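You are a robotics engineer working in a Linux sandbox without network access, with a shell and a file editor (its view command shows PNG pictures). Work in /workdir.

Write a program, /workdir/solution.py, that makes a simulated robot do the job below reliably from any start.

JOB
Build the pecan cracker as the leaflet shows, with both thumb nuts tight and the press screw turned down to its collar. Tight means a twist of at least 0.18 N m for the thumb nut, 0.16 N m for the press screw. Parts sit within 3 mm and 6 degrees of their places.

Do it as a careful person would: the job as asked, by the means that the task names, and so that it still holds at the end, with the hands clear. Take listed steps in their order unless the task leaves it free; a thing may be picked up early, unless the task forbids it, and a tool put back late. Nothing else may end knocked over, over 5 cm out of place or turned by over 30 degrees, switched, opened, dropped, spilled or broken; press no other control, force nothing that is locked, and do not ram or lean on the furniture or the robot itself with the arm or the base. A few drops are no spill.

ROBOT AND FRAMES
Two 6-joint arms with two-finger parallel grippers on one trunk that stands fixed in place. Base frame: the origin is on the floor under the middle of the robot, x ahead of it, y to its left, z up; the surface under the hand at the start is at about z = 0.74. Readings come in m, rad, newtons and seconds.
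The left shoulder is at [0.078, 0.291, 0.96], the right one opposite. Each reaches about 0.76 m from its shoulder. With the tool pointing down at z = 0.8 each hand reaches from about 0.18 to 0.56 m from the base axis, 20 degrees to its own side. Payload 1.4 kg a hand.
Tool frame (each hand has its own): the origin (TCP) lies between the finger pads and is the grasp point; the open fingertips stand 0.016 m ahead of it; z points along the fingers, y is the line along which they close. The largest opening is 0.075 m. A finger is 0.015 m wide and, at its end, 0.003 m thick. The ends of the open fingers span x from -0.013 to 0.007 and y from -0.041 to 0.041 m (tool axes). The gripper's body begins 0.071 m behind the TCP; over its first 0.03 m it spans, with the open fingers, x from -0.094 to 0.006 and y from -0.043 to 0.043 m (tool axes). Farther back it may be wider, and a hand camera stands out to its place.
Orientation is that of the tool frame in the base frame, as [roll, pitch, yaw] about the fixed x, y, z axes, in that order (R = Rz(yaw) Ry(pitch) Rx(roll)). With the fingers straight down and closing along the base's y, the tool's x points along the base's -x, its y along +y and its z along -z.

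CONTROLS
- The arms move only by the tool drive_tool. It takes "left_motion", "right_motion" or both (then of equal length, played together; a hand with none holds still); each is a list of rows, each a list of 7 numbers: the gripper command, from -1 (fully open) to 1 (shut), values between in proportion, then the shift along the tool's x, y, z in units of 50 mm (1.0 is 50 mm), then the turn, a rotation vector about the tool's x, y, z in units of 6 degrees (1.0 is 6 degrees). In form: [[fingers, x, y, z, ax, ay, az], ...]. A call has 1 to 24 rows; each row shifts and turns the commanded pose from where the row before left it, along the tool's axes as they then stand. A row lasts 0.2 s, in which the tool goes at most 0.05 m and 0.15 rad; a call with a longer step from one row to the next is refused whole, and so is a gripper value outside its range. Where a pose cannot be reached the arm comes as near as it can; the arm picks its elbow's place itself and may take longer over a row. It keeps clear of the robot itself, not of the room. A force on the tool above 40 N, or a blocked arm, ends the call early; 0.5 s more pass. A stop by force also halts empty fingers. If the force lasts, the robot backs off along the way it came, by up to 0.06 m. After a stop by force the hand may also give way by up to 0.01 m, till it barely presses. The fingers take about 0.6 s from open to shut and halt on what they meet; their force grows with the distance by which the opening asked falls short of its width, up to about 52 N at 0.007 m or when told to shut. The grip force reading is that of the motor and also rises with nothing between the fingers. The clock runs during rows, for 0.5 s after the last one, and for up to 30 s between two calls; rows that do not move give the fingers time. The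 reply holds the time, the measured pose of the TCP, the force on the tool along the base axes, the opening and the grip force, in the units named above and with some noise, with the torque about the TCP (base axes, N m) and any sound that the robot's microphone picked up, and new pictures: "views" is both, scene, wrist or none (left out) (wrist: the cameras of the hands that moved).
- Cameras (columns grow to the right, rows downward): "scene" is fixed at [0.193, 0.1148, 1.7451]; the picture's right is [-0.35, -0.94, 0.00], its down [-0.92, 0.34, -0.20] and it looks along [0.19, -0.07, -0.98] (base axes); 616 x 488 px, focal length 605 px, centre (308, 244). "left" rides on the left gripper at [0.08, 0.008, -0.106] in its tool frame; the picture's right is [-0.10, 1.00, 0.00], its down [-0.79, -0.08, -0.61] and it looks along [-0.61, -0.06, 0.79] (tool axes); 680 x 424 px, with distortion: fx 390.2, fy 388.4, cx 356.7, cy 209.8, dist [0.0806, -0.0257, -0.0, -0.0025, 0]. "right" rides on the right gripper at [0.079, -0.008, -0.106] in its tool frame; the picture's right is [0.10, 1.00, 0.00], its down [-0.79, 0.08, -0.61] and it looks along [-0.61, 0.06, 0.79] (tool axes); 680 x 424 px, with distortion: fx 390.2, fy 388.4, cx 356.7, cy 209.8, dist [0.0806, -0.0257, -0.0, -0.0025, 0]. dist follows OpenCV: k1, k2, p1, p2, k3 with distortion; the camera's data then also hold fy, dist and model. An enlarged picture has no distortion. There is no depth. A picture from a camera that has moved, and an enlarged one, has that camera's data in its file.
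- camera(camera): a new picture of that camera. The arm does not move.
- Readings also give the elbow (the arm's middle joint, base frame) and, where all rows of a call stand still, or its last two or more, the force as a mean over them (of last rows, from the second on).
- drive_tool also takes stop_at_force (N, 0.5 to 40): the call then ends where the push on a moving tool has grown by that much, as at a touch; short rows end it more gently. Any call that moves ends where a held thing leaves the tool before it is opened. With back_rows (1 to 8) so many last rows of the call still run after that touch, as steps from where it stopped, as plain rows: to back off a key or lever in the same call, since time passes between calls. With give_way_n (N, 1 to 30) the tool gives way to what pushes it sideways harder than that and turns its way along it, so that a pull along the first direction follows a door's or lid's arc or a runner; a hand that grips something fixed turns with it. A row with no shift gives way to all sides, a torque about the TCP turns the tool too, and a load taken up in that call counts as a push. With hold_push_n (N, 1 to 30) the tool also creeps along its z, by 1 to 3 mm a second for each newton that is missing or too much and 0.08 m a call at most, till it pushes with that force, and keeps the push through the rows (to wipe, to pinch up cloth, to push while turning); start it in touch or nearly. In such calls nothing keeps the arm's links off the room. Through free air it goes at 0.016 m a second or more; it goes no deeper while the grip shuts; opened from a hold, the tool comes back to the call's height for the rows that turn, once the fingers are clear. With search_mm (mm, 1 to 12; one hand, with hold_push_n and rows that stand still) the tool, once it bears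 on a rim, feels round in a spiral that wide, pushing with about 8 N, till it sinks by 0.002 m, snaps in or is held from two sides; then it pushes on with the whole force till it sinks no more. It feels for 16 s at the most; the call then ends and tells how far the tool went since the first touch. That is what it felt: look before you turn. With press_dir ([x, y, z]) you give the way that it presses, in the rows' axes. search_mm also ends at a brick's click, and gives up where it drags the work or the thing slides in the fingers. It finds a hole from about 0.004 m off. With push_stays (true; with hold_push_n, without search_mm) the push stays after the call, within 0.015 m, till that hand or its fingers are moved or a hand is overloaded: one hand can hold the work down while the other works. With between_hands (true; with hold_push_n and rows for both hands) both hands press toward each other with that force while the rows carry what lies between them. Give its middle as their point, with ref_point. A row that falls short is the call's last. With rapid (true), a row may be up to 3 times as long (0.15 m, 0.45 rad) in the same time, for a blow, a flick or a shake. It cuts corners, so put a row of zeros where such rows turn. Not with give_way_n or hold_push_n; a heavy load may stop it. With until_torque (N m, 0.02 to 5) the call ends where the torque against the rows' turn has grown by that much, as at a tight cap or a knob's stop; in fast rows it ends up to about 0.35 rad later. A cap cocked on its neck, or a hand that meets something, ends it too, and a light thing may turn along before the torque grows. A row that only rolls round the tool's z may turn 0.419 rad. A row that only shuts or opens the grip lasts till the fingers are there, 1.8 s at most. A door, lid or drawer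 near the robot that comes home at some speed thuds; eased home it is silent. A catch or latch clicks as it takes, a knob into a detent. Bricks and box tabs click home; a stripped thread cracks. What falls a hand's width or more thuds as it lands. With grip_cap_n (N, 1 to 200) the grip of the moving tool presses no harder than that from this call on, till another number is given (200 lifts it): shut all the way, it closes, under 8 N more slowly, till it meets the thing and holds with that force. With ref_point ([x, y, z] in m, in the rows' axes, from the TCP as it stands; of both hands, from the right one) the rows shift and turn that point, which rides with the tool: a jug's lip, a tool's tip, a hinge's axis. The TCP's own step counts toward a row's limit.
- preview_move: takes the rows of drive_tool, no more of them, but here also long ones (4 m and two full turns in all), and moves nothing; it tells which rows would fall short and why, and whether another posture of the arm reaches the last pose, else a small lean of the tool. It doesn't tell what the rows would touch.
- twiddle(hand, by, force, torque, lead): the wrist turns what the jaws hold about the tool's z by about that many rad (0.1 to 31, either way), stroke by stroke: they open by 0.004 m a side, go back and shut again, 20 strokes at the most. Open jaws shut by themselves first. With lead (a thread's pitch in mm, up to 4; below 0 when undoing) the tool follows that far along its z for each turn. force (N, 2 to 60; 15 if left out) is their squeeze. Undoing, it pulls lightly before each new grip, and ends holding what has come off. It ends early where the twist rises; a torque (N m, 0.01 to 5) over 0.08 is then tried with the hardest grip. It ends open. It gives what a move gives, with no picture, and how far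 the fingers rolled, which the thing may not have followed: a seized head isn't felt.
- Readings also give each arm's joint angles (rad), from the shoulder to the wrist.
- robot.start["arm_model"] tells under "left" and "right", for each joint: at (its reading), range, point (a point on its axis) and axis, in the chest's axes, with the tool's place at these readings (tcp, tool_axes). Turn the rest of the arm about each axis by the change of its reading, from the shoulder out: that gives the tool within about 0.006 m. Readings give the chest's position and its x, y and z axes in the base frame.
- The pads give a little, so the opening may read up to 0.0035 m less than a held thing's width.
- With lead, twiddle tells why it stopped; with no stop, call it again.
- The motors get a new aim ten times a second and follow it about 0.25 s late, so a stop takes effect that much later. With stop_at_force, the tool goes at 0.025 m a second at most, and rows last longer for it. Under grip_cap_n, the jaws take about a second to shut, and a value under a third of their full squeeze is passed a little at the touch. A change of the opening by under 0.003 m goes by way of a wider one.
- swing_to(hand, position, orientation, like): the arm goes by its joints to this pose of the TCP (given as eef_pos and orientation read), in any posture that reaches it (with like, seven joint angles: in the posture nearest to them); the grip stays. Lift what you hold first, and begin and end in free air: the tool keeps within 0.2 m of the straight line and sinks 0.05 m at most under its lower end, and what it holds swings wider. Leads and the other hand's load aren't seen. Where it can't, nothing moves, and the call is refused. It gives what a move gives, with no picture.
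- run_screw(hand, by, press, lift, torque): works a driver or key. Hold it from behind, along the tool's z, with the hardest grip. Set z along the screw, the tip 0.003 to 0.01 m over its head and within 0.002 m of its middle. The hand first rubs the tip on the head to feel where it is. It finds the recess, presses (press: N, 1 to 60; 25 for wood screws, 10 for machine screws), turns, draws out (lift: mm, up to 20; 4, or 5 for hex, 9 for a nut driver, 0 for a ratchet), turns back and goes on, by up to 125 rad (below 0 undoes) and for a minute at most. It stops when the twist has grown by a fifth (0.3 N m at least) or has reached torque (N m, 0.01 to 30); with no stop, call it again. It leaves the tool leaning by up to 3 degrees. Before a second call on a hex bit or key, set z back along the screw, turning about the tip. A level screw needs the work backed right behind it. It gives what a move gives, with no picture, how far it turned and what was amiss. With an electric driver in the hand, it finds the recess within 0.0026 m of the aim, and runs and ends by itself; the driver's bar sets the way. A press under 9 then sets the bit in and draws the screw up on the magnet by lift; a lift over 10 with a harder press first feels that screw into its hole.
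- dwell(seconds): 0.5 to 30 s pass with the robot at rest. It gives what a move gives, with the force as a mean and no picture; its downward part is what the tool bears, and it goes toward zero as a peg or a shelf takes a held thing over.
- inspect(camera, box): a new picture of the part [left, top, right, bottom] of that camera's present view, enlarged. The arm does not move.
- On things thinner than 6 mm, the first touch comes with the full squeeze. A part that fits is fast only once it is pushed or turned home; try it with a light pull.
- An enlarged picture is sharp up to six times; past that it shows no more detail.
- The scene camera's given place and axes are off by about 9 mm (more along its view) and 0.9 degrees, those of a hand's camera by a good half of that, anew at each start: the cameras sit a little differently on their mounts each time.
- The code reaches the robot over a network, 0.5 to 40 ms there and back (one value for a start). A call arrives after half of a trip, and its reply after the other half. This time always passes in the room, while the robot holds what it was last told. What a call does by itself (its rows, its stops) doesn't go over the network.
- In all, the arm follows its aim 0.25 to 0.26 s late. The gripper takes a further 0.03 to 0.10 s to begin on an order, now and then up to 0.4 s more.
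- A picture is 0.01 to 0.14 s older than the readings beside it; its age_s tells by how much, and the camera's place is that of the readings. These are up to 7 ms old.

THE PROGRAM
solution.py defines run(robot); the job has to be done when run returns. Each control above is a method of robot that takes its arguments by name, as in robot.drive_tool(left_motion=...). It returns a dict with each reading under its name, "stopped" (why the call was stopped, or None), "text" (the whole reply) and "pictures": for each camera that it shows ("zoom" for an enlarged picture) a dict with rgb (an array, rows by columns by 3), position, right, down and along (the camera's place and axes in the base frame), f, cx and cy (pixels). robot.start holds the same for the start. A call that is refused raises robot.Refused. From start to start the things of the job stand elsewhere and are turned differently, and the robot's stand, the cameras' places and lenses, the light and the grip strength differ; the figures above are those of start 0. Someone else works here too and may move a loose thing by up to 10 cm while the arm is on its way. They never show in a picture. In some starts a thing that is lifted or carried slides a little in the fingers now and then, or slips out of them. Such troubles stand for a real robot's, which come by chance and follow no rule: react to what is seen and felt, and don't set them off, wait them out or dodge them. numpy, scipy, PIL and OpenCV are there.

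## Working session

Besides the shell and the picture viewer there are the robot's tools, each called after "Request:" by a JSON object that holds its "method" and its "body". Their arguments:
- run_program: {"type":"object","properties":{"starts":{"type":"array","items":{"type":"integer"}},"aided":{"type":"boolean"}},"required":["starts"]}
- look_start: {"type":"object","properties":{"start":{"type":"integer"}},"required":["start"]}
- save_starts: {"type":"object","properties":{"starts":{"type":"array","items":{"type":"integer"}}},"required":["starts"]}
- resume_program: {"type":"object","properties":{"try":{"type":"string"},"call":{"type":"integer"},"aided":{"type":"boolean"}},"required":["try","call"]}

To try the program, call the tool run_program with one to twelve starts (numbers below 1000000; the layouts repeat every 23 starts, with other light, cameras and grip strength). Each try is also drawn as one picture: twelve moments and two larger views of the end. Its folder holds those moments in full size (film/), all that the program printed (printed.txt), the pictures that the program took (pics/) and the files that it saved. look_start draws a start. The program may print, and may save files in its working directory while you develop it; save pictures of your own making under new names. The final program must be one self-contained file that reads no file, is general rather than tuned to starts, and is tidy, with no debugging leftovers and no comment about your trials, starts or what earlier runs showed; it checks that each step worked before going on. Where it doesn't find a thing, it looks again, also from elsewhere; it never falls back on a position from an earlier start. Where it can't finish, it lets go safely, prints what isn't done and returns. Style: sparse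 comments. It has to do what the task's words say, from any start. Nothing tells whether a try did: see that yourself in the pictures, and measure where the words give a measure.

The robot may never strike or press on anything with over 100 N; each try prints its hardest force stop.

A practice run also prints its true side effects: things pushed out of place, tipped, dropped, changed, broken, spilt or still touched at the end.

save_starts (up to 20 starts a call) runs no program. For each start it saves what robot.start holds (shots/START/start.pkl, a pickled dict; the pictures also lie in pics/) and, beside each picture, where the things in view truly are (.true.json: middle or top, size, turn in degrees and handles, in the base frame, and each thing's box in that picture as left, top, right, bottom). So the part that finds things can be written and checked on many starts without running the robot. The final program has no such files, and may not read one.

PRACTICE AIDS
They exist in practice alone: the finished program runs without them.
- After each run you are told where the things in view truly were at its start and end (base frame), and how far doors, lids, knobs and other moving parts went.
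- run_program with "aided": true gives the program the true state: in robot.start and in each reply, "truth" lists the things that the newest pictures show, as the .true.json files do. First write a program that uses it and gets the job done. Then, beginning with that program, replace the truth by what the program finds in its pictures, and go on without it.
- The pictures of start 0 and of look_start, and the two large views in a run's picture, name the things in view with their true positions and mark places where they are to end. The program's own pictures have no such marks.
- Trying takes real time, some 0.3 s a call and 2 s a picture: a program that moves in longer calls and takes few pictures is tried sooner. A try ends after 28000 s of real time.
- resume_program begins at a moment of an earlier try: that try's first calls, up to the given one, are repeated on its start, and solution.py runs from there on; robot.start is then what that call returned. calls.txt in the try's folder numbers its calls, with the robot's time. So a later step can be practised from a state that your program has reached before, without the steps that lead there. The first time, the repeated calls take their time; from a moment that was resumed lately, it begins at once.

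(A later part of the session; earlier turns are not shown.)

```bash
cd /workdir; ls; ls dev; wc -l dev/[a-e]_*.py; cat dev/mk.sh; cat dev/x_dev.py; cat dev/tr.sh
```

```text
dev
pics
runs
shots
solution.py
start0
a_math.py
b_view.py
b_view_v1.py
c_arm.py
cal.pkl
d_plan.py
data.py
dbg.py
e1.py
e10.py
e11.py
e12.py
e13.py
e14.py
e15.py
e16.py
e17.py
e18.py
e2.py
e3.py
e4.py
e5.py
e6.py
e7.py
e8.py
e9.py
e_job.py
ed.py
ex.py
kin0.py
lay.py
layouts.pkl
ld.py
lib0.py
lib1.py
mk.sh
mont.py
old_b_view.py
old_c_arm.py
p1.py
p2.py
p3.py
p4.py
p5.py
p6.py
plot.py
st.py
t1.py
t10.py
t11.py
t12.py
t13.py
t14.py
t15.py
t16.py
t17.py
t18.py
t19.py
t2.py
t20.py
t21.py
t22.py
t23.py
t24.py
t25.py
t26.py
t27.py
t28.py
t29.py
t3.py
t30.py
t31.py
t32.py
t33.py
t34.py
t35.py
t36.py
t37.py
t38.py
t4.py
t40.py
t41.py
t42.py
t5.py
t6.py
t7.py
t8.py
t9.py
tr.sh
v1
v2
v3
vis0.py
ws.py
x_dev.py
y_drop.py
y_exp.py
   155 dev/a_math.py
   577 dev/b_view.py
   476 dev/b_view_v1.py
   364 dev/c_arm.py
   331 dev/d_plan.py
   533 dev/e_job.py
  2436 total
#!/bin/bash
cd /workdir/dev; cat a_math.py b_view.py c_arm.py d_plan.py e_job.py "$@" > ../solution.py; python3 -m pyflakes ../solution.py 2>/dev/null | head; python3 -c "import ast;ast.parse(open('/workdir/solution.py').read())"

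# ---- development helpers
import pickle, time, copy, glob, traceback, functools
np.set_printoptions(precision=2, suppress=True, linewidth=250)
LOG, EXAM, OFFSET, DEPTH, TRUTH, JOB = [], [], [0], [0], {}, [None]
TR = open('trace.txt', 'w')
def ncall(): return len(LOG) + OFFSET[0]
def note(*a): print(f'{ncall():4d}' + ' ' * DEPTH[0], *a, file=TR, flush=True)
def mm(v):
    v = np.asarray(v); return np.r_[v[:3] * 1e3, np.degrees(v[3:])]
def lag(arm):
    q = arm.chain.ik(arm.aim); return np.degrees(q - arm.q) if q is not None else None
_call = Rig.call
def _logged(self, name, **kw):
    reply = _call(self, name, **kw)
    LOG.append(dict(name=name, kw=kw, r={k: v for k, v in self.reading.items() if k not in ('pictures', 'arm_model')}, x=self.belief.x.copy(),
                    arms={s: dict(q=a.q.copy(), aim=a.aim.copy(), cam=a.camera(), pose=a.pose(), hold=a.hold) for s, a in self.arms.items()}))
    if reply.get('stopped'): note('STOPPED', name, reply['stopped'])
    elif name != 'preview_move' and 'out of reach' in reply['text']: note('REACH', name, [l for l in reply['text'].split('\n') if 'out of reach' in l])
    snd = [l for l in reply['text'].split('\n') if 'sound' in l or 'heard' in l]
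    if snd: note('SOUND', snd)
    return reply
Rig.call = _logged
_vinit = View.__init__
def _vi(self, p): _vinit(self, p); self.call = ncall()
View.__init__ = _vi
def nearest(job, p, z=False):
    ts = [t for t in job.rig.reading.get('truth', []) if 'centre' in t and 'pecan' != t['name']]
    return min(ts, key=lambda t: norm((np.array(t['centre']) - p)[:3 if z else 2]), default=None)
def versus(job, shape, T):
    c = apply(T, shape.height / 2 * UP); t = nearest(job, c, True)
    return '' if t is None else f"| {t['name']} err {(c - t['centre']) * 1e3} tilt {t['tilt']} yaw {np.degrees(wrap(yaw_of(T) - rad(t['yaw'] + 30 * (shape is Screw)), getattr(shape, 'period', 0) or 1e-9)):.1f}"
def show(a):
    if isinstance(a, Eye): return a.side
    if isinstance(a, type): return a.__name__
    if isinstance(a, Thing): return f'{a.shape.__name__}{a.pose[:3, 3] * 1e3}'
    if isinstance(a, Grip): return f'Grip({a.cost:.1f} {a.arm.side} p{np.degrees(a.pitch):.0f} take{np.degrees(a.take):.0f} put{np.degrees(a.put):.0f} sw{np.degrees(a.sweep):.0f})'
    if isinstance(a, np.ndarray) and a.shape == (4, 4): return f'T{np.round(a[:3, 3] * 1e3)}'
    if isinstance(a, (list, tuple)): return ','.join(show(x) for x in a)
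    if isinstance(a, (float, np.floating)): return f'{a:.3f}'
    if isinstance(a, (bool, np.bool_, int, type(None))): return str(a)
    return '.'
def wrapm(cls, name, before=True, after=None):
    f = getattr(cls, name)
    def g(self, *a, **k):
        if before: note(name, *map(show, a))
        DEPTH[0] += 1
        try: r = f(self, *a, **k)
        except Trouble as e:
            if not getattr(e, 'told', 0): note('TROUBLE', e); e.told = 1
            raise
        finally: DEPTH[0] -= 1
        if after: after(self, r, *a, **k)
        return r
    setattr(cls, name, g)
FITS = []
_match = match
def match(view, shape, M, *a, **k):
    fit = _match(view, shape, M, *a, **k); FITS.append((view, shape, fit)); return fit
REF = []
_refine = refine
def refine(zoom, rough):
    r = _refine(zoom, rough); REF.append((zoom, rough, r)); return r
def _exam(job, r, eye, view, guesses, spans, spread=None):
    guess = guesses[0][1]; shapes = [g[0] for g in guesses]; guesses = [(s.__name__, T) for s, T in guesses]
    if REF:
        z, rough, (shape, fit) = REF.pop(); T = eye.camera() @ fit.M
        note('exam', eye.side, ' '.join(f'{s.__name__}:{f.score:.2f}/{f.seen}' for s, f in rough + [(shape, fit)]), 'OK' if r else 'NO', T[:3, 3] * 1e3, *(('ax', T[:3, 2], len(guesses)) if len(guesses) > 9 else ('d', mm(gap(T, guess)))), versus(job, shape, T))
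        EXAM.append(dict(view=view.call, zoom=z.call, side=eye.side, shapes=[s.__name__ for s in shapes], shape=shape.__name__, cam=eye.camera(), guess=guess, guesses=guesses, spans=spans, spread=spread, M=fit.M, score=fit.score,
                     blockers=[(s.__name__ if isinstance(s, type) else eye.width, p) for s, p in view.blockers], truth=nearest(job, apply(T, shape.height / 2 * UP), True), ok=bool(r)))
    else: note('exam', eye.side, shapes[0].__name__, 'nothing', f'{max(f.merit() for v, s, f in FITS):.2f}', guess[:3, 3] * 1e3)
    FITS.clear()
wrapm(Scout, 'examine', False, _exam)
def _sight(job, r, eye, view=None):
    f = FITS[-1][2]; FITS.clear(); b = job.belief
    note('sight', eye.side, f'{f.score:.2f}/{f.seen}', r, f"s{getattr(b, 'surprise', 0):.1f}", mm(untwist(inv(f.prior) @ f.M)), versus(job, Base, b.base()) if DEPTH[0] < 3 or not r else '')
wrapm(Scout, 'sight', False, _sight)
for n in ('survey', 'calibrate', 'overlook'): wrapm(Scout, n)
for n in ('fetch', 'pick', 'set_aside', 'insert', 'start_thread', 'tighten', 'mount', 'recover', 'confirm', 'let_go', 'check_seat'): wrapm(Job, n)
wrapm(Job, 'inspect', False, lambda j, r, arm, part: note('inspect', 'model', part.pose[:3, 3] * 1e3, 'seen', None if r is None else mm(untwist(r))))
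wrapm(Job, 'pull_tight', False, lambda j, r, arm, tool, start: note('pull', r, [e['r'][arm.side + '_torque'][2] for e in itertools.takewhile(lambda e: 'grip_cap_n' not in e['kw'], LOG[::-1])][::-1]))
for n in ('carrying', 'turning', 'righting'): wrapm(Planner, n, False, lambda p, r, *a: note('plan', show(r)))
wrapm(Planner, 'place_aside', False, lambda p, r, a: note('place', show(r), f'tilt {np.degrees(tilt_of(r)):.0f}'))
def state(arm):
    job = JOB[0]; T = arm.pose() @ (arm.hold if arm.holds else np.eye(4))
    return f"{mm(untwist(inv(job.belief.base()) @ T))[:5 if arm.holds else 3]} h{np.degrees(heading_of(arm.pose())):.0f} lag {lag(arm)} F {arm.read('contact_force')} T {arm.read('torque')} w {arm.width * 1e3:.1f}/{arm.read('gripper_force')}"
wrapm(Arm, 'settle', False, lambda a, r, goal, point=(0, 0, 0), *x, **k: note('settle', f'{r:.1f}', mm(gap(a.pose() @ shift(*point), goal @ shift(*point)))))
wrapm(Arm, 'learn_fingers', False, lambda a, r, v: note('fingers', r, len(v), f'{a.belief.surprise:.1f}', mm(a.belief.part(a.side, 0)), np.degrees(a.belief.part(a.side, 1))))
for n in ('sink', 'feel_way_in'): wrapm(Arm, n, False, lambda a, r, *x, n=n, **k: note(n, state(a)))
def _traced(a, r, poses, press=0, **k):
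    if press or k or (a.holds and a.pose()[2, 3] < .88 and norm(a.pose()[:2, 3] - a.belief.base()[:2, 3]) < .08): note('trace', len(poses), r, state(a))
wrapm(Arm, 'trace', False, _traced)
wrapm(Arm, 'fingers', False, lambda a, r, w, f=200: w or note('shut', f, a.width, a.read('gripper_force')))

class _P(pickle.Pickler):
    def persistent_id(self, o):
        if isinstance(o, type) and globals().get(o.__name__) is o and o.__module__ == Job.__module__: return o.__name__
        if o is JOB[0].rig.robot: return 'robot'
        if isinstance(o, dict) and 'rgb' in o: return 'none'
def keep(job):
    _P(open(f'state_{ncall()}.pkl', 'wb')).dump(job); note('KEPT', ncall())
def restore(robot, run, call):
    class U(pickle.Unpickler):
        def persistent_load(self, i): return robot if i == 'robot' else None if i == 'none' else globals()[i]
    OFFSET[0] = call
    job = JOB[0] = U(open(glob.glob(f'/workdir/runs/{run}*/state_{call}.pkl')[0], 'rb')).load()
    job.room.__dict__.setdefault('upset', job.room.__dict__.pop('strays', set()))
    return job
for n in ('fetch', 'insert', 'tighten'):
    def k(self, *a, f=getattr(Job, n)):
        keep(self); return f(self, *a)
    setattr(Job, n, k)
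_build = Job.build
def _b(self):
    JOB[0] = self; t = time.process_time()
    try: _build(self)
    except Exception: note(traceback.format_exc()); raise
    finally:
        note('END', self.rig.reading['clock'], 'cpu', time.process_time() - t); pickle.dump(dict(log=LOG, exam=EXAM), open('log.pkl', 'wb'))
Job.build = _b
#!/bin/bash
# tr.sh RUN from to [extra exclusion]
awk -v a=$2 -v b=$3 '$1>=a && $1<=b' /workdir/runs/$1*/trace.txt | grep -v "settle\|overlook\|KEPT\|recover\|survey${4:+\|$4}" | sed -E 's/( [A-Za-z]+:[0-9.]+\/[0-9]+){3,}( [A-Za-z]+:[0-9.]+\/[0-9]+)/ ..\2/; s/ +/ /g; s/lag \[[^]]*\]//' | cut -c1-190
```

```bash
cd /workdir; cat dev/e_job.py
```

```text
# ---------------------------------------------------------------- finding things

class Scout:
    """Moves the hands through free air and keeps the map of the room true."""
    STANDING = [0.01, 0.01, 0.004, 0.006, 0.006, 0.2]
    FALLEN = [0.005, 0.005, 0.005, 0.2, 0.2, 0.2]
    HELD = [0.003, 0.003, 0.003, 0.05, 0.05, 0.1]
    FITTED = [0.0015, 0.0015, 0.004, 0.03, 0.03, 0.2]
    GOOD = 0.55
    # Survey stations: x, y, z, heading, pitch. The right arm takes their mirror images.
    TOUR = [(0.34, 0.3, 1.02, -0.5, 0.1), (0.22, 0.3, 0.97, 0, -0.2), (0.22, 0.08, 0.97, 0, -0.2), (0.34, 0.2, 1.02, 0.5, 0.1),
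            (0.42, 0.2, 1.02, -1, 0.2), (0.46, 0.1, 1.02, 0, 0.3), (0.46, 0.34, 1.02, 0, 0.3), (0.34, 0.3, 1.02, 1, 0.1)]
    # Calibration views of the base: turn, pitch, side lean.
    DANCE = [(0, 0.15, 0), (-0.6, 0.1, 0.15), (-1.2, 0, -0.2), (-0.4, -0.1, -0.2),
             (0.5, 0.25, 0.2), (1.2, 0, 0.15), (0.6, -0.1, -0.1), (0.1, 0.3, 0)]

    def __init__(self, robot):
        self.rig = Rig(robot)
        self.belief, self.arms = self.rig.belief, list(self.rig.arms.values())
        self.room, self.calibrated = Room(self.belief), []

    def ceiling(self, arm):
        return self.room.top() + Fingers.END + 0.03 + (arm.holds.HOLD if arm.holds else 0)

    def rise(self, arm):
        if arm.pose()[2, 3] < self.ceiling(arm) - 0.008:
            arm.glide(raised(arm, arm.pose(), self.ceiling(arm)), 0.012)

    def fly(self, arm, goal):
        """Goes over everything to a pose, keeping away from the far side of the table."""
        self.rise(arm)
        z, here = self.ceiling(arm), arm.pose()
        stations = [raised(arm, T, z, 0.44) for T in (here, goal) if norm(T[:2, 3] - arm.shoulder) > 0.46
                    and abs(bearing(arm, goal[:3, 3]) - bearing(arm, here[:3, 3])) > 0.2]
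        arm.swing(*(arm.solve(T) for T in (*stations, raised(arm, goal, z))))
        if goal[2, 3] < z and norm(gap(goal, arm.pose())[:2]) < 0.02:
            arm.glide(goal, 0.012)
        if norm(gap(goal, arm.pose())[:3]) > 0.025:
            raise Trouble(f'the {arm.side} arm did not get there')

    def park(self, arm):
        if not arm.parked:
            side = np.sign(arm.shoulder[1])
            self.fly(arm, rigid(hand_axes(0.8 * side), (0.22, 0.47 * side, 0.96)))
            arm.parked = True

    def make_way(self, arm):
        for other in self.arms:
            if other is not arm:
                self.park(other)

    def travel(self, arm, goal):
        self.make_way(arm)
        self.fly(arm, goal)

    def vantage(self, arm, point, heading, without=None):
        """A pose from which the hand's camera has a free view of a point, or None."""
        for turn, pitch in itertools.product((heading, bearing(arm, point), 0), rad([0, 10, -10, 20, -20, 30, 40])):
            R = hand_axes(turn, pitch)
            T = looking(arm, point, R, self.ceiling(arm) + (R @ arm.mount[:3, 3])[2] - point[2])
            if arm.solve(T) is not None and not self.room.hides(arm, T, point, without):
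                return T
        return None

    def overlook(self, arm, point, heading, without=None):
        T = self.vantage(arm, point, heading, without)
        if T is None:
            raise Trouble(f'the {arm.side} hand finds no place to look from')
        self.travel(arm, T)

    def examine(self, eye, view, guesses, spans, spread=None):
        """Which of the guessed shapes is about at its guessed pose, and where exactly; None if none is."""
        camera, kinds = eye.camera(), {}
        for (shape, guess), span in itertools.product(guesses, spans):
            free = spread or (self.STANDING if abs(guess[2, 2]) > 0.995 else self.FALLEN)
            fit = match(view, shape, inv(camera) @ guess, free, (8, 6, 4, 3, 2), span, None, shape.TURNS[0])
            kinds.setdefault((shape, round(guess[2, 2], 1)), []).append(fit)
        rough = [(shape, fit) for (shape, _), fits in kinds.items()
                 for fit in sorted(fits, key=Fit.evidence, reverse=True)[:1 + len(fits) // 8]]
        shape, best = max(rough, key=lambda r: r[1].merit())
        if best.merit() > (0.45 if len(guesses) > 9 else 0.2):
            rough = [r for r in rough if r[1].merit() > 0.6 * best.merit()]
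            shape, best = refine(eye.zoom(view, shape, best.M), rough)
            if best.merit() > self.GOOD:
                return Thing(shape, camera @ best.M, eye, len(guesses) < 10 or best.score > 0.75 and best.seen > 70)
        return None

    def identify(self, eye, view, shapes, guess, span, strays=()):
        """Finds a loose thing near a guess; for strays the guess only tells where to look."""
        lens, point = eye.camera()[:3, 3], waist(shapes[0], guess)
        guesses = [g for shape in shapes for g in (self.room.guesses(shape, lens, point) if shape in strays else [(shape, guess)])]
        thing = self.examine(eye, view, guesses, [span])
        if thing and thing.stands:
            thing.pose = shift(*thing.middle) @ rigid(rz(yaw_of(thing.pose)), -thing.shape.WAIST * UP)
        return thing

    def survey(self, eye, view=None):
        """Notes all that a camera sees."""
        room, view = self.room, view or eye.view()
        view.blockers = eye.blockers([(Bush if shape is Bridge else shape, pose) for shape, pose in room.parts()])
        colours = Colours(view, eye.camera(), self.belief.table)
        view.blockers = eye.blockers(room.cracker())
        room.note_ground(colours)
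        for shapes, guess in colours.suspects(room.strays):
            shapes = [shape for shape in shapes if room.missing(shape)]
            if not shapes or room.explains(shapes, guess, eye):
                continue
            thing = Thing(Block, guess, eye) if Block in shapes else self.identify(eye, view, shapes, guess, 0.012, room.strays)
            if thing and thing.shape is Base:
                self.belief.place_base(thing.pose)
                room.has_base = bool(self.sight(eye))
            elif thing:
                room.enter(thing)

    def stations(self, arms):
        """Poses to search from: round the cracker if a part may have fallen there, then all over the table."""
        point = apply(self.belief.base(), 0.06 * UP)
        for arm, turn in itertools.product(arms, (0, -1.3, 1.3) if self.room.has_base and self.room.strays else ()):
            yield arm, self.vantage(arm, point, bearing(arm, point) + turn)
        for arm, (x, y, z, heading, pitch) in itertools.product(arms, self.TOUR):
            side = np.sign(arm.shoulder[1])
            yield arm, rigid(hand_axes(side * heading, pitch), (x, side * y, z))

    def seek(self, found):
        """Looks from one place after another until `found` holds."""
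        if not found():
            for arm in self.arms:
                self.park(arm)
            self.survey(self.rig.scene)
        for arm, T in self.stations([arm for arm in self.arms if arm.holds] or self.arms):
            if found():
                break
            if T is not None:
                self.travel(arm, T)
                self.survey(arm)
        return found()

    def sight(self, eye, view=None):
        """Learns from a picture of the base. Tells whether it was where it should be; None if too little shows."""
        belief, view = self.belief, view or eye.view(self.room.parts())
        M = inv(eye.camera()) @ belief.base()
        doubt = np.sqrt(np.diag(belief.spread(lambda x: untwist(inv(M) @ inv(eye.camera(x)) @ belief.base(x)))))
        fits = [match(view, Base, M, 4 * doubt, (4, 3, 2, 2))] if doubt[:3].max() < 0.002 else []
        if not fits or fits[0].score < 0.7:
            fits.append(match(view, Base, M, [0.01] * 3 + [0.05] * 3, (14, 10, 6, 4, 3, 2, 2), 3 * doubt[:2].max()))
        fit = max(fits, key=Fit.evidence)
        if fit.seen < 15 or fit.seen < 40 and fit.score < self.GOOD:
            return None
        noise = np.linalg.inv(fit.info + 100 * np.eye(6)) + np.diag([1e-4] * 3 + [5e-4] * 3) ** 2
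        return bool(fit.score > self.GOOD
                    and belief.learn(lambda x: untwist(inv(fit.M) @ inv(eye.camera(x)) @ belief.base(x)), noise, 60))

    def watch_base(self, arm):
        """Takes a good look at the base, which may have been moved."""
        view = arm.view(self.room.parts())
        if not self.sight(arm, view):
            self.belief.place_base(self.belief.base())
            if not self.sight(arm, view):
                self.room.has_base = False
                raise Trouble('the base is not where it was')
        return view

    def calibrate(self, arm):
        """Looks at the base from several sides, to learn the errors of the joints and the camera."""
        views = []
        for turn, pitch, side in self.DANCE:
            point = apply(self.belief.base(), 0.04 * UP)
            for more in np.arange(0, 0.6, 0.1):
                R = rz(bearing(arm, point)) @ rot([0, -more, 0]) @ hand_axes(turn, pitch, side)
                T = looking(arm, point, R, max(0.25, self.ceiling(arm) + (R @ arm.mount[:3, 3])[2] - point[2]))
                if arm.solve(T) is not None:
                    self.travel(arm, T)
                    views.append(self.watch_base(arm))
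                    if len(views) > 3:
                        self.survey(arm, views[-1])
                    break
        if views:
            arm.learn_fingers(views)
        self.calibrated.append(arm)

    def get_ready(self):
        if not self.seek(lambda: self.room.has_base):
            raise Trouble('the base was not found')
        for arm in sorted(self.arms, key=lambda a: norm(a.shoulder - self.belief.base()[:2, 3])):
            if arm not in self.calibrated:
                self.calibrate(arm)


# ---------------------------------------------------------------- taking and putting down

class Porter(Scout):
    """Finds the loose parts, takes them and puts them down."""

    def __init__(self, robot):
        super().__init__(robot)
        self.planner, self.grip = Planner(self), None

    def confirm(self, arm, thing, heading):
        """Looks at a loose thing and its surroundings from above; it may have been moved."""
        room = self.room
        self.overlook(arm, thing.middle, heading, thing)
        room.loose.remove(thing)
        view = arm.view(room.cracker())
        shapes = [Cup, Nut] if thing.shape in (Cup, Nut) and room.missing(Cup) else [thing.shape]
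        seen = self.identify(arm, view, shapes, thing.pose, 0.01 + thing.error, room.strays)
        if seen:
            room.enter(seen)
        self.survey(arm, view)
        return seen if seen in room.all(thing.shape) else None

    def fetch(self, shape, goal):
        """Takes a part in a grip that can bring it to `goal`, if need be after moving and righting it.
        Returns the grip, or None if the part is there already."""
        for _ in range(8):
            if not self.seek(lambda: self.room.known(shape)) and not self.room.all(shape):
                raise Trouble(f'the {shape.name} was not found')
            thing = min(self.room.all(shape), key=lambda t: (not t.sure, norm(t.pose[:2, 3] - goal[:2, 3])))
            grips = self.planner.grips(thing, goal, shape.LEAD) if thing.stands else self.planner.rightings(thing)
            grip = min(grips, key=lambda g: g.cost, default=None)
            arm = grip.arm if grip else min(self.arms, key=lambda a: norm(a.shoulder - thing.pose[:2, 3]))
            thing = self.confirm(arm, thing, grip.take if grip else bearing(arm, thing.pose[:3, 3]))
            if thing and thing.stands and norm(gap(thing.pose, goal)[:3] * [1, 1, 0.5]) < 0.003 and (
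                    shape is not Bridge or abs(wrap(yaw_of(inv(goal) @ thing.pose), np.pi)) < 0.04):
                return self.room.loose.remove(thing)
            grip = thing and thing.stands and self.planner.carrying(thing, goal, shape.LEAD)
            if grip and (grip.pitch < Planner.STEEP or not shape.LEAD or shape in self.room.upset):
                self.pick(thing, grip)
                return grip
            if thing:
                self.pick(thing, self.planner.righting(thing))
                self.set_aside(self.grip.arm)
        raise Trouble(f'no grip on the {shape.name} leads to its place')

    def pick(self, thing, grip):
        arm, shape = grip.arm, thing.shape

        def tool(up):
            flats = wrap(grip.take - yaw_of(thing.pose), shape.period) if shape is Screw and thing.stands else 0
            return shift(z=up) @ grip_pose(shape, thing.pose, grip.take - flats, grip.pitch)

        def hidden(T):
            return self.room.hides(arm, T, thing.middle, thing)

        def look(span):
            seen = self.identify(arm, arm.view(self.room.around(arm, thing)), [shape], thing.pose, span)
            if seen:
                thing.pose = seen.pose
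            elif span:
                self.room.loose.remove(thing)
                raise Trouble(f'the {shape.name} is not where it was')

        clear = highest(shape, thing.pose) - tool(0)[2, 3] + Fingers.END + 0.013
        arm.fingers(shape.OPEN)
        if thing.eye is not arm or hidden(tool(clear)):
            self.overlook(arm, thing.middle, grip.take, thing)
            look(0.02)
        self.travel(arm, tool(clear))
        if not hidden(tool(clear)):
            look(0.012)
        arm.settle(tool(clear), slack=(0.002, 0.004, 0.03, 0.08), tries=3)
        arm.glide(tool(0.003), 0.006)
        if not hidden(tool(0)):
            look(0)
        for up in (0, 0.005):
            if arm.settle(tool(up), slack=(0.0008, 0.0008, 0.01, 0.03), tries=5) > 7:
                raise Trouble(f'the fingers do not get round the {shape.name}')
            arm.fingers(0)
            if arm.width < shape.WIDTH + 0.006:
                break
            arm.fingers(shape.OPEN)
        self.room.loose.remove(thing)
        arm.holds, arm.hold, self.grip = shape, inv(arm.pose()) @ thing.pose, grip
        self.check_width(arm, shape)
        arm.glide(shift(z=0.03) @ arm.pose(), 0.006)

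    def check_width(self, arm, shape):
        if not 0.68 * shape.WIDTH < arm.width < shape.WIDTH + 0.006:
            arm.holds = None
            raise Trouble(f'the {shape.name} is not between the fingers')

    def check_hold(self, arm):
        """Measures how the part sits in the fingers. Tells whether it was seen there."""
        self.check_width(arm, arm.holds)
        view, tool = arm.view(self.room.standing()), arm.pose()
        view.blockers.pop()
        slid = [(arm.holds, tool @ rigid(rot(turn)) @ arm.hold)
                for turn in 0.15 * np.array([(0, 0, 0), (0, 1, 0), (0, -1, 0), (0, 0, 1), (0, 0, -1)])]
        seen = self.examine(arm, view, slid[:1], [0], self.HELD) or self.examine(arm, view, slid, [0.008], self.HELD)
        if seen:
            arm.hold = inv(tool) @ seen.pose
        return bool(seen)

    def carrying(self, arm, place, heading):
        """The tool's pose that has the held part at a place, turned as far as may be to suit a heading."""
        turn = wrap(heading - heading_of(place @ inv(arm.hold)))
        return place @ rigid(rz(round(turn / np.pi) * np.pi if arm.holds is Bridge else turn)) @ inv(arm.hold)

    def let_go(self, arm, way=UP):
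        arm.anchor()
        arm.holds = None
        arm.fingers(arm.width + 0.014)
        arm.glide(shift(*0.03 * way) @ arm.pose(), 0.006)

    def set_aside(self, arm):
        """Puts the held part down on a free spot, as near upright as may be."""
        shape, place = arm.holds, self.planner.place_aside(arm)
        self.travel(arm, shift(z=0.02) @ place @ inv(arm.hold))
        self.check_hold(arm)
        goal = place @ inv(arm.hold)
        arm.glide(arm.hover(goal, 0.008), 0.005)
        arm.settle(arm.hover(goal, 0.005), arm.hold[:3, 3], (0.003, 0.0015, 0.01, 0.05))
        arm.sink(0.008)
        self.room.enter(Thing(shape, arm.pose() @ arm.hold, arm))
        self.room.upset.add(shape)
        self.let_go(arm, -arm.pose()[:3, 2])


# ---------------------------------------------------------------- the job

class Job(Porter):
    STEPS = [('the anvil cup in its ring', Cup, 0), ('the bridge on the posts', Bridge, 0),
             ('the first thumb nut tight', Nut, -Base.POST), ('the second thumb nut tight', Nut, Base.POST),
             ('the press screw down to its collar', Screw, 0)]
    CLUTCH = {Nut: 30, Screw: 16}
    IDLE, TIGHT = 0.1, 0.3

    def __init__(self, robot):
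        super().__init__(robot)
        self.todo = self.STEPS

    def seat(self, x, z):
        return self.belief.base() @ shift(x, 0, z)

    def height(self, arm):
        return (arm.pose() @ arm.hold)[2, 3] - self.belief.table

    def approach(self, arm, x, heading):
        self.overlook(arm, self.seat(x / 2, 0.06)[:3, 3], heading)
        self.watch_base(arm)

    def insert(self, grip, x):
        """Slides the held part onto the cracker; a threaded one is also started on its thread."""
        arm, shape = grip.arm, grip.arm.holds

        def tool(z):
            return self.carrying(arm, self.seat(x, z), grip.put)

        self.approach(arm, x, grip.put)
        if not self.check_hold(arm):
            raise Trouble(f'the {shape.name} sits badly in the hand')
        self.travel(arm, tool(shape.TOUCH + 0.02))
        if self.sight(arm) is False:
            raise Trouble('the base is not where it was')
        arm.glide(tool(shape.TOUCH + 0.007), 0.004)
        self.check_hold(arm)
        for _ in range(3):
            self.sight(arm)
            before = arm.q
            miss = arm.settle(arm.hover(tool(shape.TOUCH), 0.004), arm.hold[:3, 3],
                              (0.0005, 0.0012, 0.01, 0.006 if shape is Bridge else 0.05), 5)
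            if arm.q is before:
                break
        if miss > 4:
            raise Trouble(f'the {shape.name} does not line up')
        arm.sink(0.008)
        if self.height(arm) < shape.TOUCH - 0.0015:
            arm.glide(tool(shape.REST - 0.0015), 0.002, tool(shape.TOUCH - 0.004), press=2)
        if self.height(arm) > shape.REST + 0.002:
            arm.feel_way_in()
        self.check_width(arm, shape)
        if self.height(arm) > shape.REST + 0.002:
            raise Trouble(f'the {shape.name} does not slide home')
        seated, arm.holds = tool(shape.REST), None
        self.room.fitted.append(Thing(shape, shift(x, 0, shape.REST)))
        if shape.LEAD and not self.start_thread(arm, seated, self.seat(x, 0)[:3, 3], grip.sweep):
            arm.holds = self.room.fitted.pop().shape
            raise Trouble(f'the thread of the {shape.name} has not taken')
        self.let_go(arm)

    def start_thread(self, arm, tool, pivot, sweep):
        """Turns the gripped part with a light press; a light pull then tells whether the thread has taken."""
        turns = [spun(tool, pivot, -a) for a in np.linspace(0, sweep, math.ceil(sweep / 0.143) + 1)[1:]]
        turns = list(itertools.takewhile(lambda T: arm.solve(T, 0.03) is not None, turns)) or [tool]
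        arm.trace(turns, press=4)
        before = self.height(arm)
        arm.glide(shift(z=0.007) @ turns[-1], 0.002, turns[-1])
        if self.height(arm) > before + 0.004:
            return False
        arm.glide(turns[-1], 0.002)
        return True

    def inspect(self, arm, part):
        """Where a fitted part is seen, in the base's frame; None if it does not show."""
        view = arm.view(self.room.parts())
        self.sight(arm, view)
        view.blockers = arm.blockers(self.room.cracker(part))
        seen = self.examine(arm, view, [(part.shape, self.belief.base() @ part.pose)], [0, 0.006], self.FITTED)
        return inv(self.belief.base()) @ seen.pose if seen else None

    def check_seat(self, arm, part):
        """A part that is not seen on its seat counts as loose again."""
        point = (self.belief.base() @ part.pose)[:3, 3]
        for turn in (0, -0.7, 0.7):
            self.overlook(arm, point, self.grip.put + turn, part)
            pose = self.inspect(arm, part)
            if pose is not None and norm(pose[:2, 3]) < 0.003 and pose[2, 3] < part.pose[2, 3] + 0.004 and tilt_of(pose) < rad(5):
                return
        self.room.fitted.remove(part)
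        self.room.enter(Thing(part.shape, self.belief.base() @ part.pose, arm))
        raise Trouble(f'the {part.shape.name} is not on its seat')

    def tighten(self, part, x):
        """Runs a threaded part down stroke by stroke, in a grip that slips before harm is done."""
        shape = part.shape
        grip = self.planner.turning(part, self.belief.base() @ part.pose)
        if not grip:
            raise Trouble(f'no hand can turn the {shape.name}')
        arm, last, near = grip.arm, grip.put - grip.sweep, False

        def tool(heading):
            return grip_pose(shape, self.belief.base() @ part.pose, heading, grip.pitch)

        def first():
            flats = yaw_of(self.belief.base() @ part.pose)
            return grip.put + 0.1 - ((grip.put + 0.1 - flats) % shape.period if shape is Screw else 0.1)

        def now():
            return last + grip.sweep / 2 + wrap(heading_of(arm.pose()) - last - grip.sweep / 2)

        def arc_to(heading):
            return [tool(h) for h in np.linspace(now(), heading, math.ceil(abs(heading - now()) / 0.143) + 1)[1:]]

        def look():
            pose = self.inspect(arm, part)
            if pose is not None and norm(pose[:2, 3] - [x, 0]) < 0.003:
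                part.pose = upright(pose)

        arm.fingers(shape.OPEN - 0.006)
        self.approach(arm, x, grip.put)
        self.travel(arm, shift(z=0.025) @ tool(first()))
        look()
        arm.glide(tool(first()), 0.005)
        for count in range(round(30 * np.pi / grip.sweep)):
            if near or count % 4 == 1:
                look()
            if count:
                arm.trace(arc_to(first()))
            arm.settle(tool(first()), slack=(0.0012, 0.0012, 0.025, 0.06), tries=3)
            arm.fingers(0, 200 if near else self.CLUTCH[shape])
            self.check_width(arm, shape)
            start = now()
            if near and self.pull_tight(arm, tool, start):
                self.let_go(arm)
                return look()
            if near:
                near = False
            else:
                free = arm.trace(arc_to(last), 3 * (part.pose[2, 3] > shape.REST - 0.0005), until_torque=0.25)
                near = not free or arm.read('torque')[2] > self.IDLE + 0.13 or part.pose[2, 3] < shape.HOME
            turned = start - now()
            part.pose = part.pose @ rigid(rz(-turned), -shape.LEAD * turned / (2 * np.pi) * UP)
            arm.anchor()
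            arm.fingers(shape.OPEN - 0.006)
        raise Trouble(f'the {shape.name} does not come tight')

    def pull_tight(self, arm, tool, start):
        """Turns on in small steps until the twist is well over what is asked."""
        most = 0.0
        for step in range(1, 16):
            arm.trace([tool(start - rad(1.2) * step)])
            most = max(most, arm.read('torque')[2] - self.IDLE)
            if most > self.TIGHT or step > 4 and most < 0.08:
                break
        return most > 0.8 * self.TIGHT

    def mount(self, shape, x):
        self.get_ready()
        if not self.room.seated(shape, x):
            if self.grip and self.grip.arm.holds or self.fetch(shape, self.seat(x, shape.REST)):
                self.insert(self.grip, x)
                if not shape.LEAD:
                    self.check_seat(self.grip.arm, self.room.seated(shape, x))
            else:
                self.room.fitted.append(Thing(shape, shift(x, 0, shape.REST)))
        if shape.LEAD:
            part = self.room.seated(shape, x)
            self.tighten(part, x)
            if part.pose[2, 3] > shape.HOME + 0.002:
                raise Trouble(f'the {shape.name} binds before it is down')

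    def recover(self, arm, keep):
        """Gets a hand back into free air; unless told to keep it, it puts down what it holds."""
        if not arm.parked:
            arm.anchor()
            if arm.holds and arm.width < 0.6 * arm.holds.WIDTH:
                arm.holds = None
            if not arm.holds:
                arm.fingers(min(max(arm.width + 0.014, 0.04), Arm.OPENING))
            self.rise(arm)
        if arm.holds and not keep:
            self.set_aside(arm)

    def attempt(self, step, *arguments):
        try:
            step(*arguments)
        except (Trouble, self.rig.robot.Refused, np.linalg.LinAlgError) as trouble:
            print(f'Setback: {trouble}')
            return False
        return True

    def build(self):
        setbacks = 0
        while self.todo and setbacks < 9:
            if self.attempt(self.mount, *self.todo[0][1:]):
                self.todo, setbacks = self.todo[1:], 0
            else:
                setbacks += 1
                self.room.upset.add(self.todo[0][1])
                for arm in self.arms:
                    self.attempt(self.recover, arm, setbacks % 3 > 0)
        for arm in self.arms:
            self.attempt(self.park, arm)
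        if self.todo:
            print('Not done: ' + ', '.join(step[0] for step in self.todo))


def run(robot):
    job = Job(robot)
    for arm in job.arms:
        arm.anchor()
    job.build()
```

```bash
cd /workdir; cat dev/d_plan.py
```

```text
# ---------------------------------------------------------------- the room and the choice of grips

@dataclass(eq=False)
class Thing:
    shape: type
    pose: np.ndarray
    eye: Eye = None
    sure: bool = True

    @property
    def error(self):
        return self.eye.ERROR

    @property
    def middle(self):
        return waist(self.shape, self.pose)

    @property
    def stands(self):
        return tilt_of(self.pose) < 0.1


class Trunk:
    """The robot's own deck and shoulder, about the point under a shoulder."""
    solids = [box(0.25, 0.8, 0.7, 0.858, -0.145), can(0.06, 0.86, 1.0)]


def hand_balls(width):
    """Balls (x, y, z, radius) that cover the hand and its camera, in the tool's frame."""
    balls = [(0.087, 0, -0.114, 0.017)] + [(-0.044, 0, z, 0.034) for z in (-0.12, -0.16, -0.2)]
    for z, front in ((0.016, -0.007), (0.005, -0.018), (-0.01, -0.035), (-0.025, -0.06), (-0.04, -0.085),
                     (-0.057, -0.094), (-0.09, -0.094)):
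        outer = width / 2 + min(0.009 - 0.316 * z, 0.028)
        across = np.linspace(0, outer, 5) if z == -0.057 else (width / 2, outer)
        balls += [(x, s * y, z, 0) for x in np.linspace(front, 0.0065, 2 + int(-front / 0.012)) for y in across for s in (-1, 1)]
    return np.array(balls)


class Room:
    """What stands where. Fitted parts are kept in the base's frame, loose things in the room's."""
    XS, YS = np.arange(0.46, 0.8, 0.01), np.arange(-0.5, 0.6, 0.01)

    def __init__(self, belief):
        self.belief, self.loose, self.fitted, self.has_base = belief, [], [], False
        self.upset = set()
        self.bare = self.pale = np.zeros((len(self.YS), len(self.XS)), bool)
        self.wall = np.full(len(self.YS), 2.0)

    @property
    def strays(self):
        """The shapes that may have fallen, and so may lie anywhere and anyhow."""
        return {shape for shape in self.upset if self.missing(shape)}

    def parts(self, without=None):
        return [(t.shape, self.belief.base() @ t.pose) for t in self.fitted if t is not without]

    def cracker(self, without=None):
        return [(Base, self.belief.base())] * self.has_base + self.parts(without)

    def standing(self, without=None):
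        return self.cracker(without) + [(t.shape, t.pose) for t in self.loose if t is not without]

    def around(self, arm, without=None):
        return self.standing(without) + [(Trunk, shift(*arm.shoulder))]

    def hides(self, arm, T, point, without=None):
        """Whether something stands between a point and the camera of a hand at T."""
        lens = apply(T, arm.mount[:3, 3])
        return any(crosses(apply(inv(pose), [point + 0.25 * (lens - point)]), apply(inv(pose), lens), solid, 0.01)[0]
                   for shape, pose in self.around(arm, without) for solid in shape.solids)

    def top(self):
        return max([self.belief.table + Base.height] + [highest(*thing) for thing in self.standing()])

    def all(self, shape):
        return [t for t in self.loose if t.shape is shape]

    def seated(self, shape, x):
        return next((t for t in self.fitted if t.shape is shape and abs(t.pose[0, 3] - x) < 0.01), None)

    def missing(self, shape):
        return (2 if shape is Nut else 1) - sum(t.shape is shape for t in self.fitted) - (shape is Base and self.has_base)

    def known(self, shape):
        return sum(t.sure for t in self.all(shape))

    def enter(self, thing):
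        """Notes a thing, in place of what was thought to be there and of its own older sightings."""
        def apart(other):
            return norm(other.middle[:2] - thing.middle[:2])
        if thing.sure or self.known(thing.shape) < self.missing(thing.shape):
            self.loose = [t for t in self.loose if apart(t) > 0.015 + t.error or t.sure > thing.sure]
            same = self.all(thing.shape)
            if same and len(same) >= self.missing(thing.shape):
                self.loose.remove(min(same, key=lambda t: (t.sure, apart(t))))
            self.loose.append(thing)

    def explains(self, shapes, guess, eye):
        """Whether a suspect is just a thing that is known as well or better, a piece of one, or print on the leaflet."""
        lens, point = eye.camera()[:3, 3], waist(shapes[0], guess)
        for t in self.loose:
            apart = norm(in_line(lens, point, t.middle[2]) - t.middle)
            if t.sure and t.shape in shapes and t.error <= eye.ERROR and apart < 0.6 * t.shape.radius + eye.ERROR / 2:
                return True
            if t.sure and t.shape is Bridge and Nut in shapes and apart < 0.02:
                return True
        if self.strays & set(shapes) and point[0] > np.interp(point[1], self.YS, self.wall) + 0.02:
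            return True
        return self.has_base and self.off_base(point) < 0 and (shapes == [Bridge] or not self.strays & set(shapes))

    def off_base(self, point):
        return distance(apply(inv(self.belief.base()), [point]) * [1, 1, 0] + 0.008 * UP, Base.solids[0])[0]

    def guesses(self, shape, lens, point):
        """The poses that a stray may have if it is seen in line with a point."""
        table = self.belief.table
        near = [z for z in {Base.PLATE, shape.REST} if self.off_base(in_line(lens, point, table + z + shape.WAIST)) < 0.03]
        return [(shape, pose) for z in (0, *near) for pose in lies(shape, shape.LIES + LEANS * (z > 0), lens, point, table + z)]

    def note_ground(self, colours):
        """Far table that shows paper and never wood lies behind the foot of the leaflet."""
        cells = np.stack(np.broadcast_arrays(self.XS, self.YS[:, None], colours.table), -1)
        self.bare, self.pale = self.bare | colours.at(colours.wood, cells), self.pale | colours.at(colours.pale, cells)
        covered = grow(opened(self.pale & ~self.bare, 3), 3)
        self.wall = np.where(covered.any(1), self.XS[covered.argmax(1)], 2.0)

    def nearness(self, arm, X, radii=0, without=None):
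        """A cost for how near some balls come to anything; infinite where they would touch."""
        cost = 0.0
        for shape, pose in self.around(arm, without):
            if shape is Trunk or norm(pose[:2, 3] - X[:, :2].mean(0)) < 0.2 + shape.radius:
                P = apply(inv(pose), X)
                for solid in shape.solids:
                    free = np.min(distance(P, solid) - radii)
                    if free < 0.001:
                        return np.inf
                    cost += (0.018 / (free + 0.005)) ** 2
        face = np.interp(X[:, 1], self.YS, self.wall) + 0.36 * (X[:, 2] - self.belief.table)
        return cost + min(max(np.max(X[:, 0] + radii - face) + 0.02, 0) / 0.012, 3) ** 2

    def crowding(self, arm, q, T, balls, without=None):
        """A cost for a pose of the hand and of the wrist's motor."""
        tool, axes, points = arm.chain.frames(q)
        motor = apply(inv(tool), points[4] + np.outer([0, 0.045], axes[4]))
        balls = np.vstack([balls, np.c_[motor, [0.037] * 2]])
        X = apply(T, balls[:, :3])
        if np.min(X[:, 2] - balls[:, 3] + 0.05 * balls[:, 2]) < self.belief.table + 0.002:
            return np.inf
        return self.nearness(arm, X, balls[:, 3], without) + 2.0 * self.hides(arm, T, T[:3, 3], without)

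    def free_spots(self):
        """Places on the table where a part can be put down; first those that are roomy and between the arms."""
        def merit(spot):
            return min(0.11, *(norm(spot[:2] - pose[:2, 3]) - shape.radius for shape, pose in self.standing())) - 0.2 * abs(spot[1])
        spots = [np.array([x, y, self.belief.table]) for x in (0.3, 0.34, 0.38, 0.42) for y in np.arange(-0.18, 0.33, 0.04)]
        return sorted(spots, key=merit, reverse=True)


def bearing(arm, point):
    return math.atan2(point[1] - arm.shoulder[1], point[0] - arm.shoulder[0])


def rolls(shape, pose):
    """Whether a part can only be righted by rolling it over, in a shallow grip."""
    return shape is Bridge and tilt_of(pose) > 0.6


def grip_pose(shape, pose, heading, pitch):
    """The tool's pose when it holds a part."""
    R, point = hand_axes(heading, pitch), waist(shape, pose)
    low = max(-(R @ [x, 0, 0.007])[2] for x in (-0.007, 0.0065))
    point[2] = max(point[2], low + (pose[2, 3] + shape.HOLD if tilt_of(pose) < 0.3 else lowest(shape, pose) + 0.004))
    if rolls(shape, pose):
        point[2] = low + highest(shape, pose) - 0.007
    return rigid(R, point - R @ [0, 0, 0.009])


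def raised(arm, T, z, reach=np.inf):
    """T lifted to a height and drawn in to a reach, leaning as little as need be."""
    way, out = bearing(arm, T[:3, 3]), min(norm(T[:2, 3] - arm.shoulder), reach)
    place = np.r_[arm.shoulder + out * rz(way)[:2, 0], max(z, T[2, 3])]
    for lean in sorted(np.arange(-0.6, 0.9, 0.05), key=abs):
        U = rigid(rot(-lean * rz(way)[:, 1]) @ T[:3, :3], place)
        if arm.solve(U) is not None:
            return U
    raise Trouble(f'the {arm.side} arm cannot rise there')


def looking(arm, point, R, height):
    """A pose with the given axes whose camera, `height` over a point, sees it below the fingertips."""
    ray = R @ arm.lens()[:3, :3] @ [0, -0.26, 1]
    return rigid(R, point + ray * height / min(ray[2], -0.35) - R @ arm.lens()[:3, 3])


@dataclass
class Grip:
    cost: float
    arm: Arm
    pitch: float
    take: float
    put: float
    sweep: float = 0.0


class Planner:
    """Chooses the arm and the hand's pitch and headings, for carrying a part and for turning it."""
    STEP, STEEP = rad([10, 30])
    PITCHES = rad([14, 7, 0, -8, 21, 28, 35, 41])

    def __init__(self, scout):
        self.scout, self.arms, self.room = scout, scout.arms, scout.room

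    def cost(self, arm, thing, pose, heading, pitch, balls, slide=0.0):
        return self.unease(arm, grip_pose(thing.shape, pose, heading, pitch), balls, thing, slide)

    def unease(self, arm, T, balls, thing=None, slide=0.0):
        """A cost for a pose of the hand, which also needs reach to spare above it."""
        q, above = arm.solve(T, 0.1), arm.solve(shift(z=0.035 + slide) @ T, 0.06)
        if q is None or above is None:
            return np.inf
        spare = np.r_[q - arm.chain.limits[:, 0], arm.chain.limits[:, 1] - q].min()
        return (self.room.crowding(arm, q, T, balls, thing) + (0.12 / spare) ** 2 + (0.35 / (above[2] - Arm.STRAIGHT)) ** 2
                + 0.15 * wrap(heading_of(T) - bearing(arm, T[:3, 3])) ** 2)

    def lean(self, pitch):
        off = pitch - self.PITCHES[0]
        return 4 * off ** 2 + 60 * max(off, 0) ** 4

    def round(self, arm, pose):
        return bearing(arm, pose[:3, 3]) + self.STEP * np.arange(-11, 12)

    def sweeps(self, arm, thing, pose, pitch, slide=0.0):
        """The arcs over which the hand can turn a threaded part: cost, first heading and angle.
        A steep hand strays from a long arc."""
        balls, headings = hand_balls(thing.shape.OPEN - 0.006), self.round(arm, pose)
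        costs = np.array([self.cost(arm, thing, pose, h, pitch, balls, slide) for h in headings])
        return [(costs[i - n:i + 1].max() + 3 * (18 / n - 1), headings[i], n * self.STEP)
                for n in (6, 9, 12, 15, 18)[:2 if pitch > self.STEEP else 5] for i in range(n, len(headings))]

    def reachable(self, arm, shape, pose, pitch, *headings):
        self.scout.make_way(arm)
        poses = [grip_pose(shape, pose, h, pitch) for h in headings]
        return arm.passes([arm.solve(T) for T in (raised(arm, poses[0], self.room.top() + 0.05), *poses)])

    def best(self, grips, tests):
        """The cheapest grip that the robot's own check lets pass."""
        verdicts = {}
        for grip in sorted((g for g in grips if g.cost < np.inf), key=lambda g: g.cost):
            for k, (shape, pose, headings) in enumerate(tests(grip)):
                key = k, grip.arm.side, grip.pitch, headings
                if key not in verdicts:
                    verdicts[key] = self.reachable(grip.arm, shape, pose, grip.pitch, *headings)
                if not verdicts[key]:
                    break
            else:
                return grip
            if len(verdicts) > 40:
                break
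        return None

    def grips(self, thing, goal, threads):
        shape, grips, slide = thing.shape, [], thing.shape.TOUCH - thing.shape.REST - 0.005
        wide, narrow = hand_balls(shape.OPEN), hand_balls(shape.WIDTH + 0.01)
        for arm, pitch in itertools.product(self.arms, self.PITCHES):
            headings = self.round(arm, thing.pose)
            if shape is Screw:
                headings = yaw_of(thing.pose) + shape.period * np.arange(6)
            takes = [(self.cost(arm, thing, thing.pose, h, pitch, wide) + self.lean(pitch), h) for h in headings]
            takes = [take for take in takes if take[0] < np.inf]
            if shape is Bridge:
                for (cost, h), flip in itertools.product(takes, (0, np.pi)):
                    put = h - yaw_of(thing.pose) + yaw_of(goal) + flip
                    cost += self.cost(arm, thing, goal, put, pitch, narrow, slide) + 1.5 * math.cos(put - yaw_of(goal)) ** 2
                    grips.append(Grip(cost, arm, pitch, h, put))
            elif takes:
                puts = self.sweeps(arm, thing, goal, pitch, slide) if threads else [
                    (self.cost(arm, thing, goal, h, pitch, narrow, slide), h, 0) for h in self.round(arm, goal)]
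                grips += [Grip(a + b, arm, pitch, take, put, sweep) for a, take in sorted(takes)[:6] for b, put, sweep in sorted(puts)[:8]]
        return [grip for grip in grips if grip.cost < np.inf]

    def carrying(self, thing, goal, threads):
        return self.best(self.grips(thing, goal, threads),
                         lambda g: [(thing.shape, thing.pose, (g.take,)), (thing.shape, goal, (g.put, g.put - g.sweep))])

    def rightings(self, thing):
        """Grips on a fallen part; good ones let the hand swing it far toward upright."""
        shape, pose, tilt, grips = thing.shape, thing.pose, tilt_of(thing.pose), []
        rolled, balls = rolls(shape, pose), hand_balls(shape.OPEN)
        least, most = rad([-48, 62] if shape is Screw and tilt < 2 else [-32, 48])
        for arm, pitch in itertools.product(self.arms, rad(np.arange(-32, 49, 8))):
            for heading in self.round(arm, pose):
                ahead, across = rz(heading)[:, :2].T
                skew = abs(across @ pose[:3, 0 if rolled else 2])
                swing = pitch - least if ahead @ pose[:3, 2] < 0 else most - pitch
                if skew < 0.35:
                    cost = self.cost(arm, thing, pose, heading, pitch, balls) + (skew / 0.1) ** 2 + pitch ** 2
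                    grips.append(Grip(cost + (4 * pitch ** 2 if rolled else 15 * max(tilt - swing, 0)), arm, pitch, heading, heading))
        return [grip for grip in grips if grip.cost < np.inf]

    def righting(self, thing):
        grip = self.best(self.rightings(thing), lambda g: [(thing.shape, thing.pose, (g.take,))])
        if not grip:
            raise Trouble(f'the {thing.shape.name} is out of reach')
        return grip

    def place_aside(self, arm):
        """A pose on a free spot for the held part, as near upright as the hand can bring it."""
        shape, tool, balls = arm.holds, arm.pose(), hand_balls(arm.width + 0.008)
        held, spots = tool @ arm.hold, self.room.free_spots()[:5]
        axis = held[:3, 0] if rolls(shape, held) else tool[:3, 1]
        turns = sorted((rot(a * axis) @ held[:3, :3] for a in rad(np.arange(-100, 101, 5))), key=tilt_of)
        turns[0] = rot(np.cross(turns[0][:, 2], UP)) @ turns[0] if tilt_of(turns[0]) < 0.35 else turns[0]
        for R in turns:
            if shape is Screw and 0.02 < tilt_of(R) < 1.2:
                continue
            places = [resting(shape, rz(a) @ R, spot) for spot in spots for a in rad(np.arange(0, 360, 20))]
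            costs = [self.unease(arm, place @ inv(arm.hold), balls) for place in places]
            costs = [cost + 3 * self.room.nearness(arm, apply(place, corners(shape))) if cost < np.inf else cost
                     for cost, place in zip(costs, places)]
            if min(costs) < np.inf:
                return places[np.argmin(costs)]
        raise Trouble(f'there is no room to put the {shape.name} down')

    def turning(self, thing, pose):
        grips = [Grip(cost + self.lean(pitch) + 0.5 * arm.parked, arm, pitch, first, first, sweep)
                 for arm, pitch in itertools.product(self.arms, self.PITCHES)
                 for cost, first, sweep in self.sweeps(arm, thing, pose, pitch)
                 if thing.shape is not Screw or abs(wrap(sweep, Screw.period)) < 0.01]
        return self.best(grips, lambda g: [(thing.shape, pose, (g.put, g.put - g.sweep))])
```

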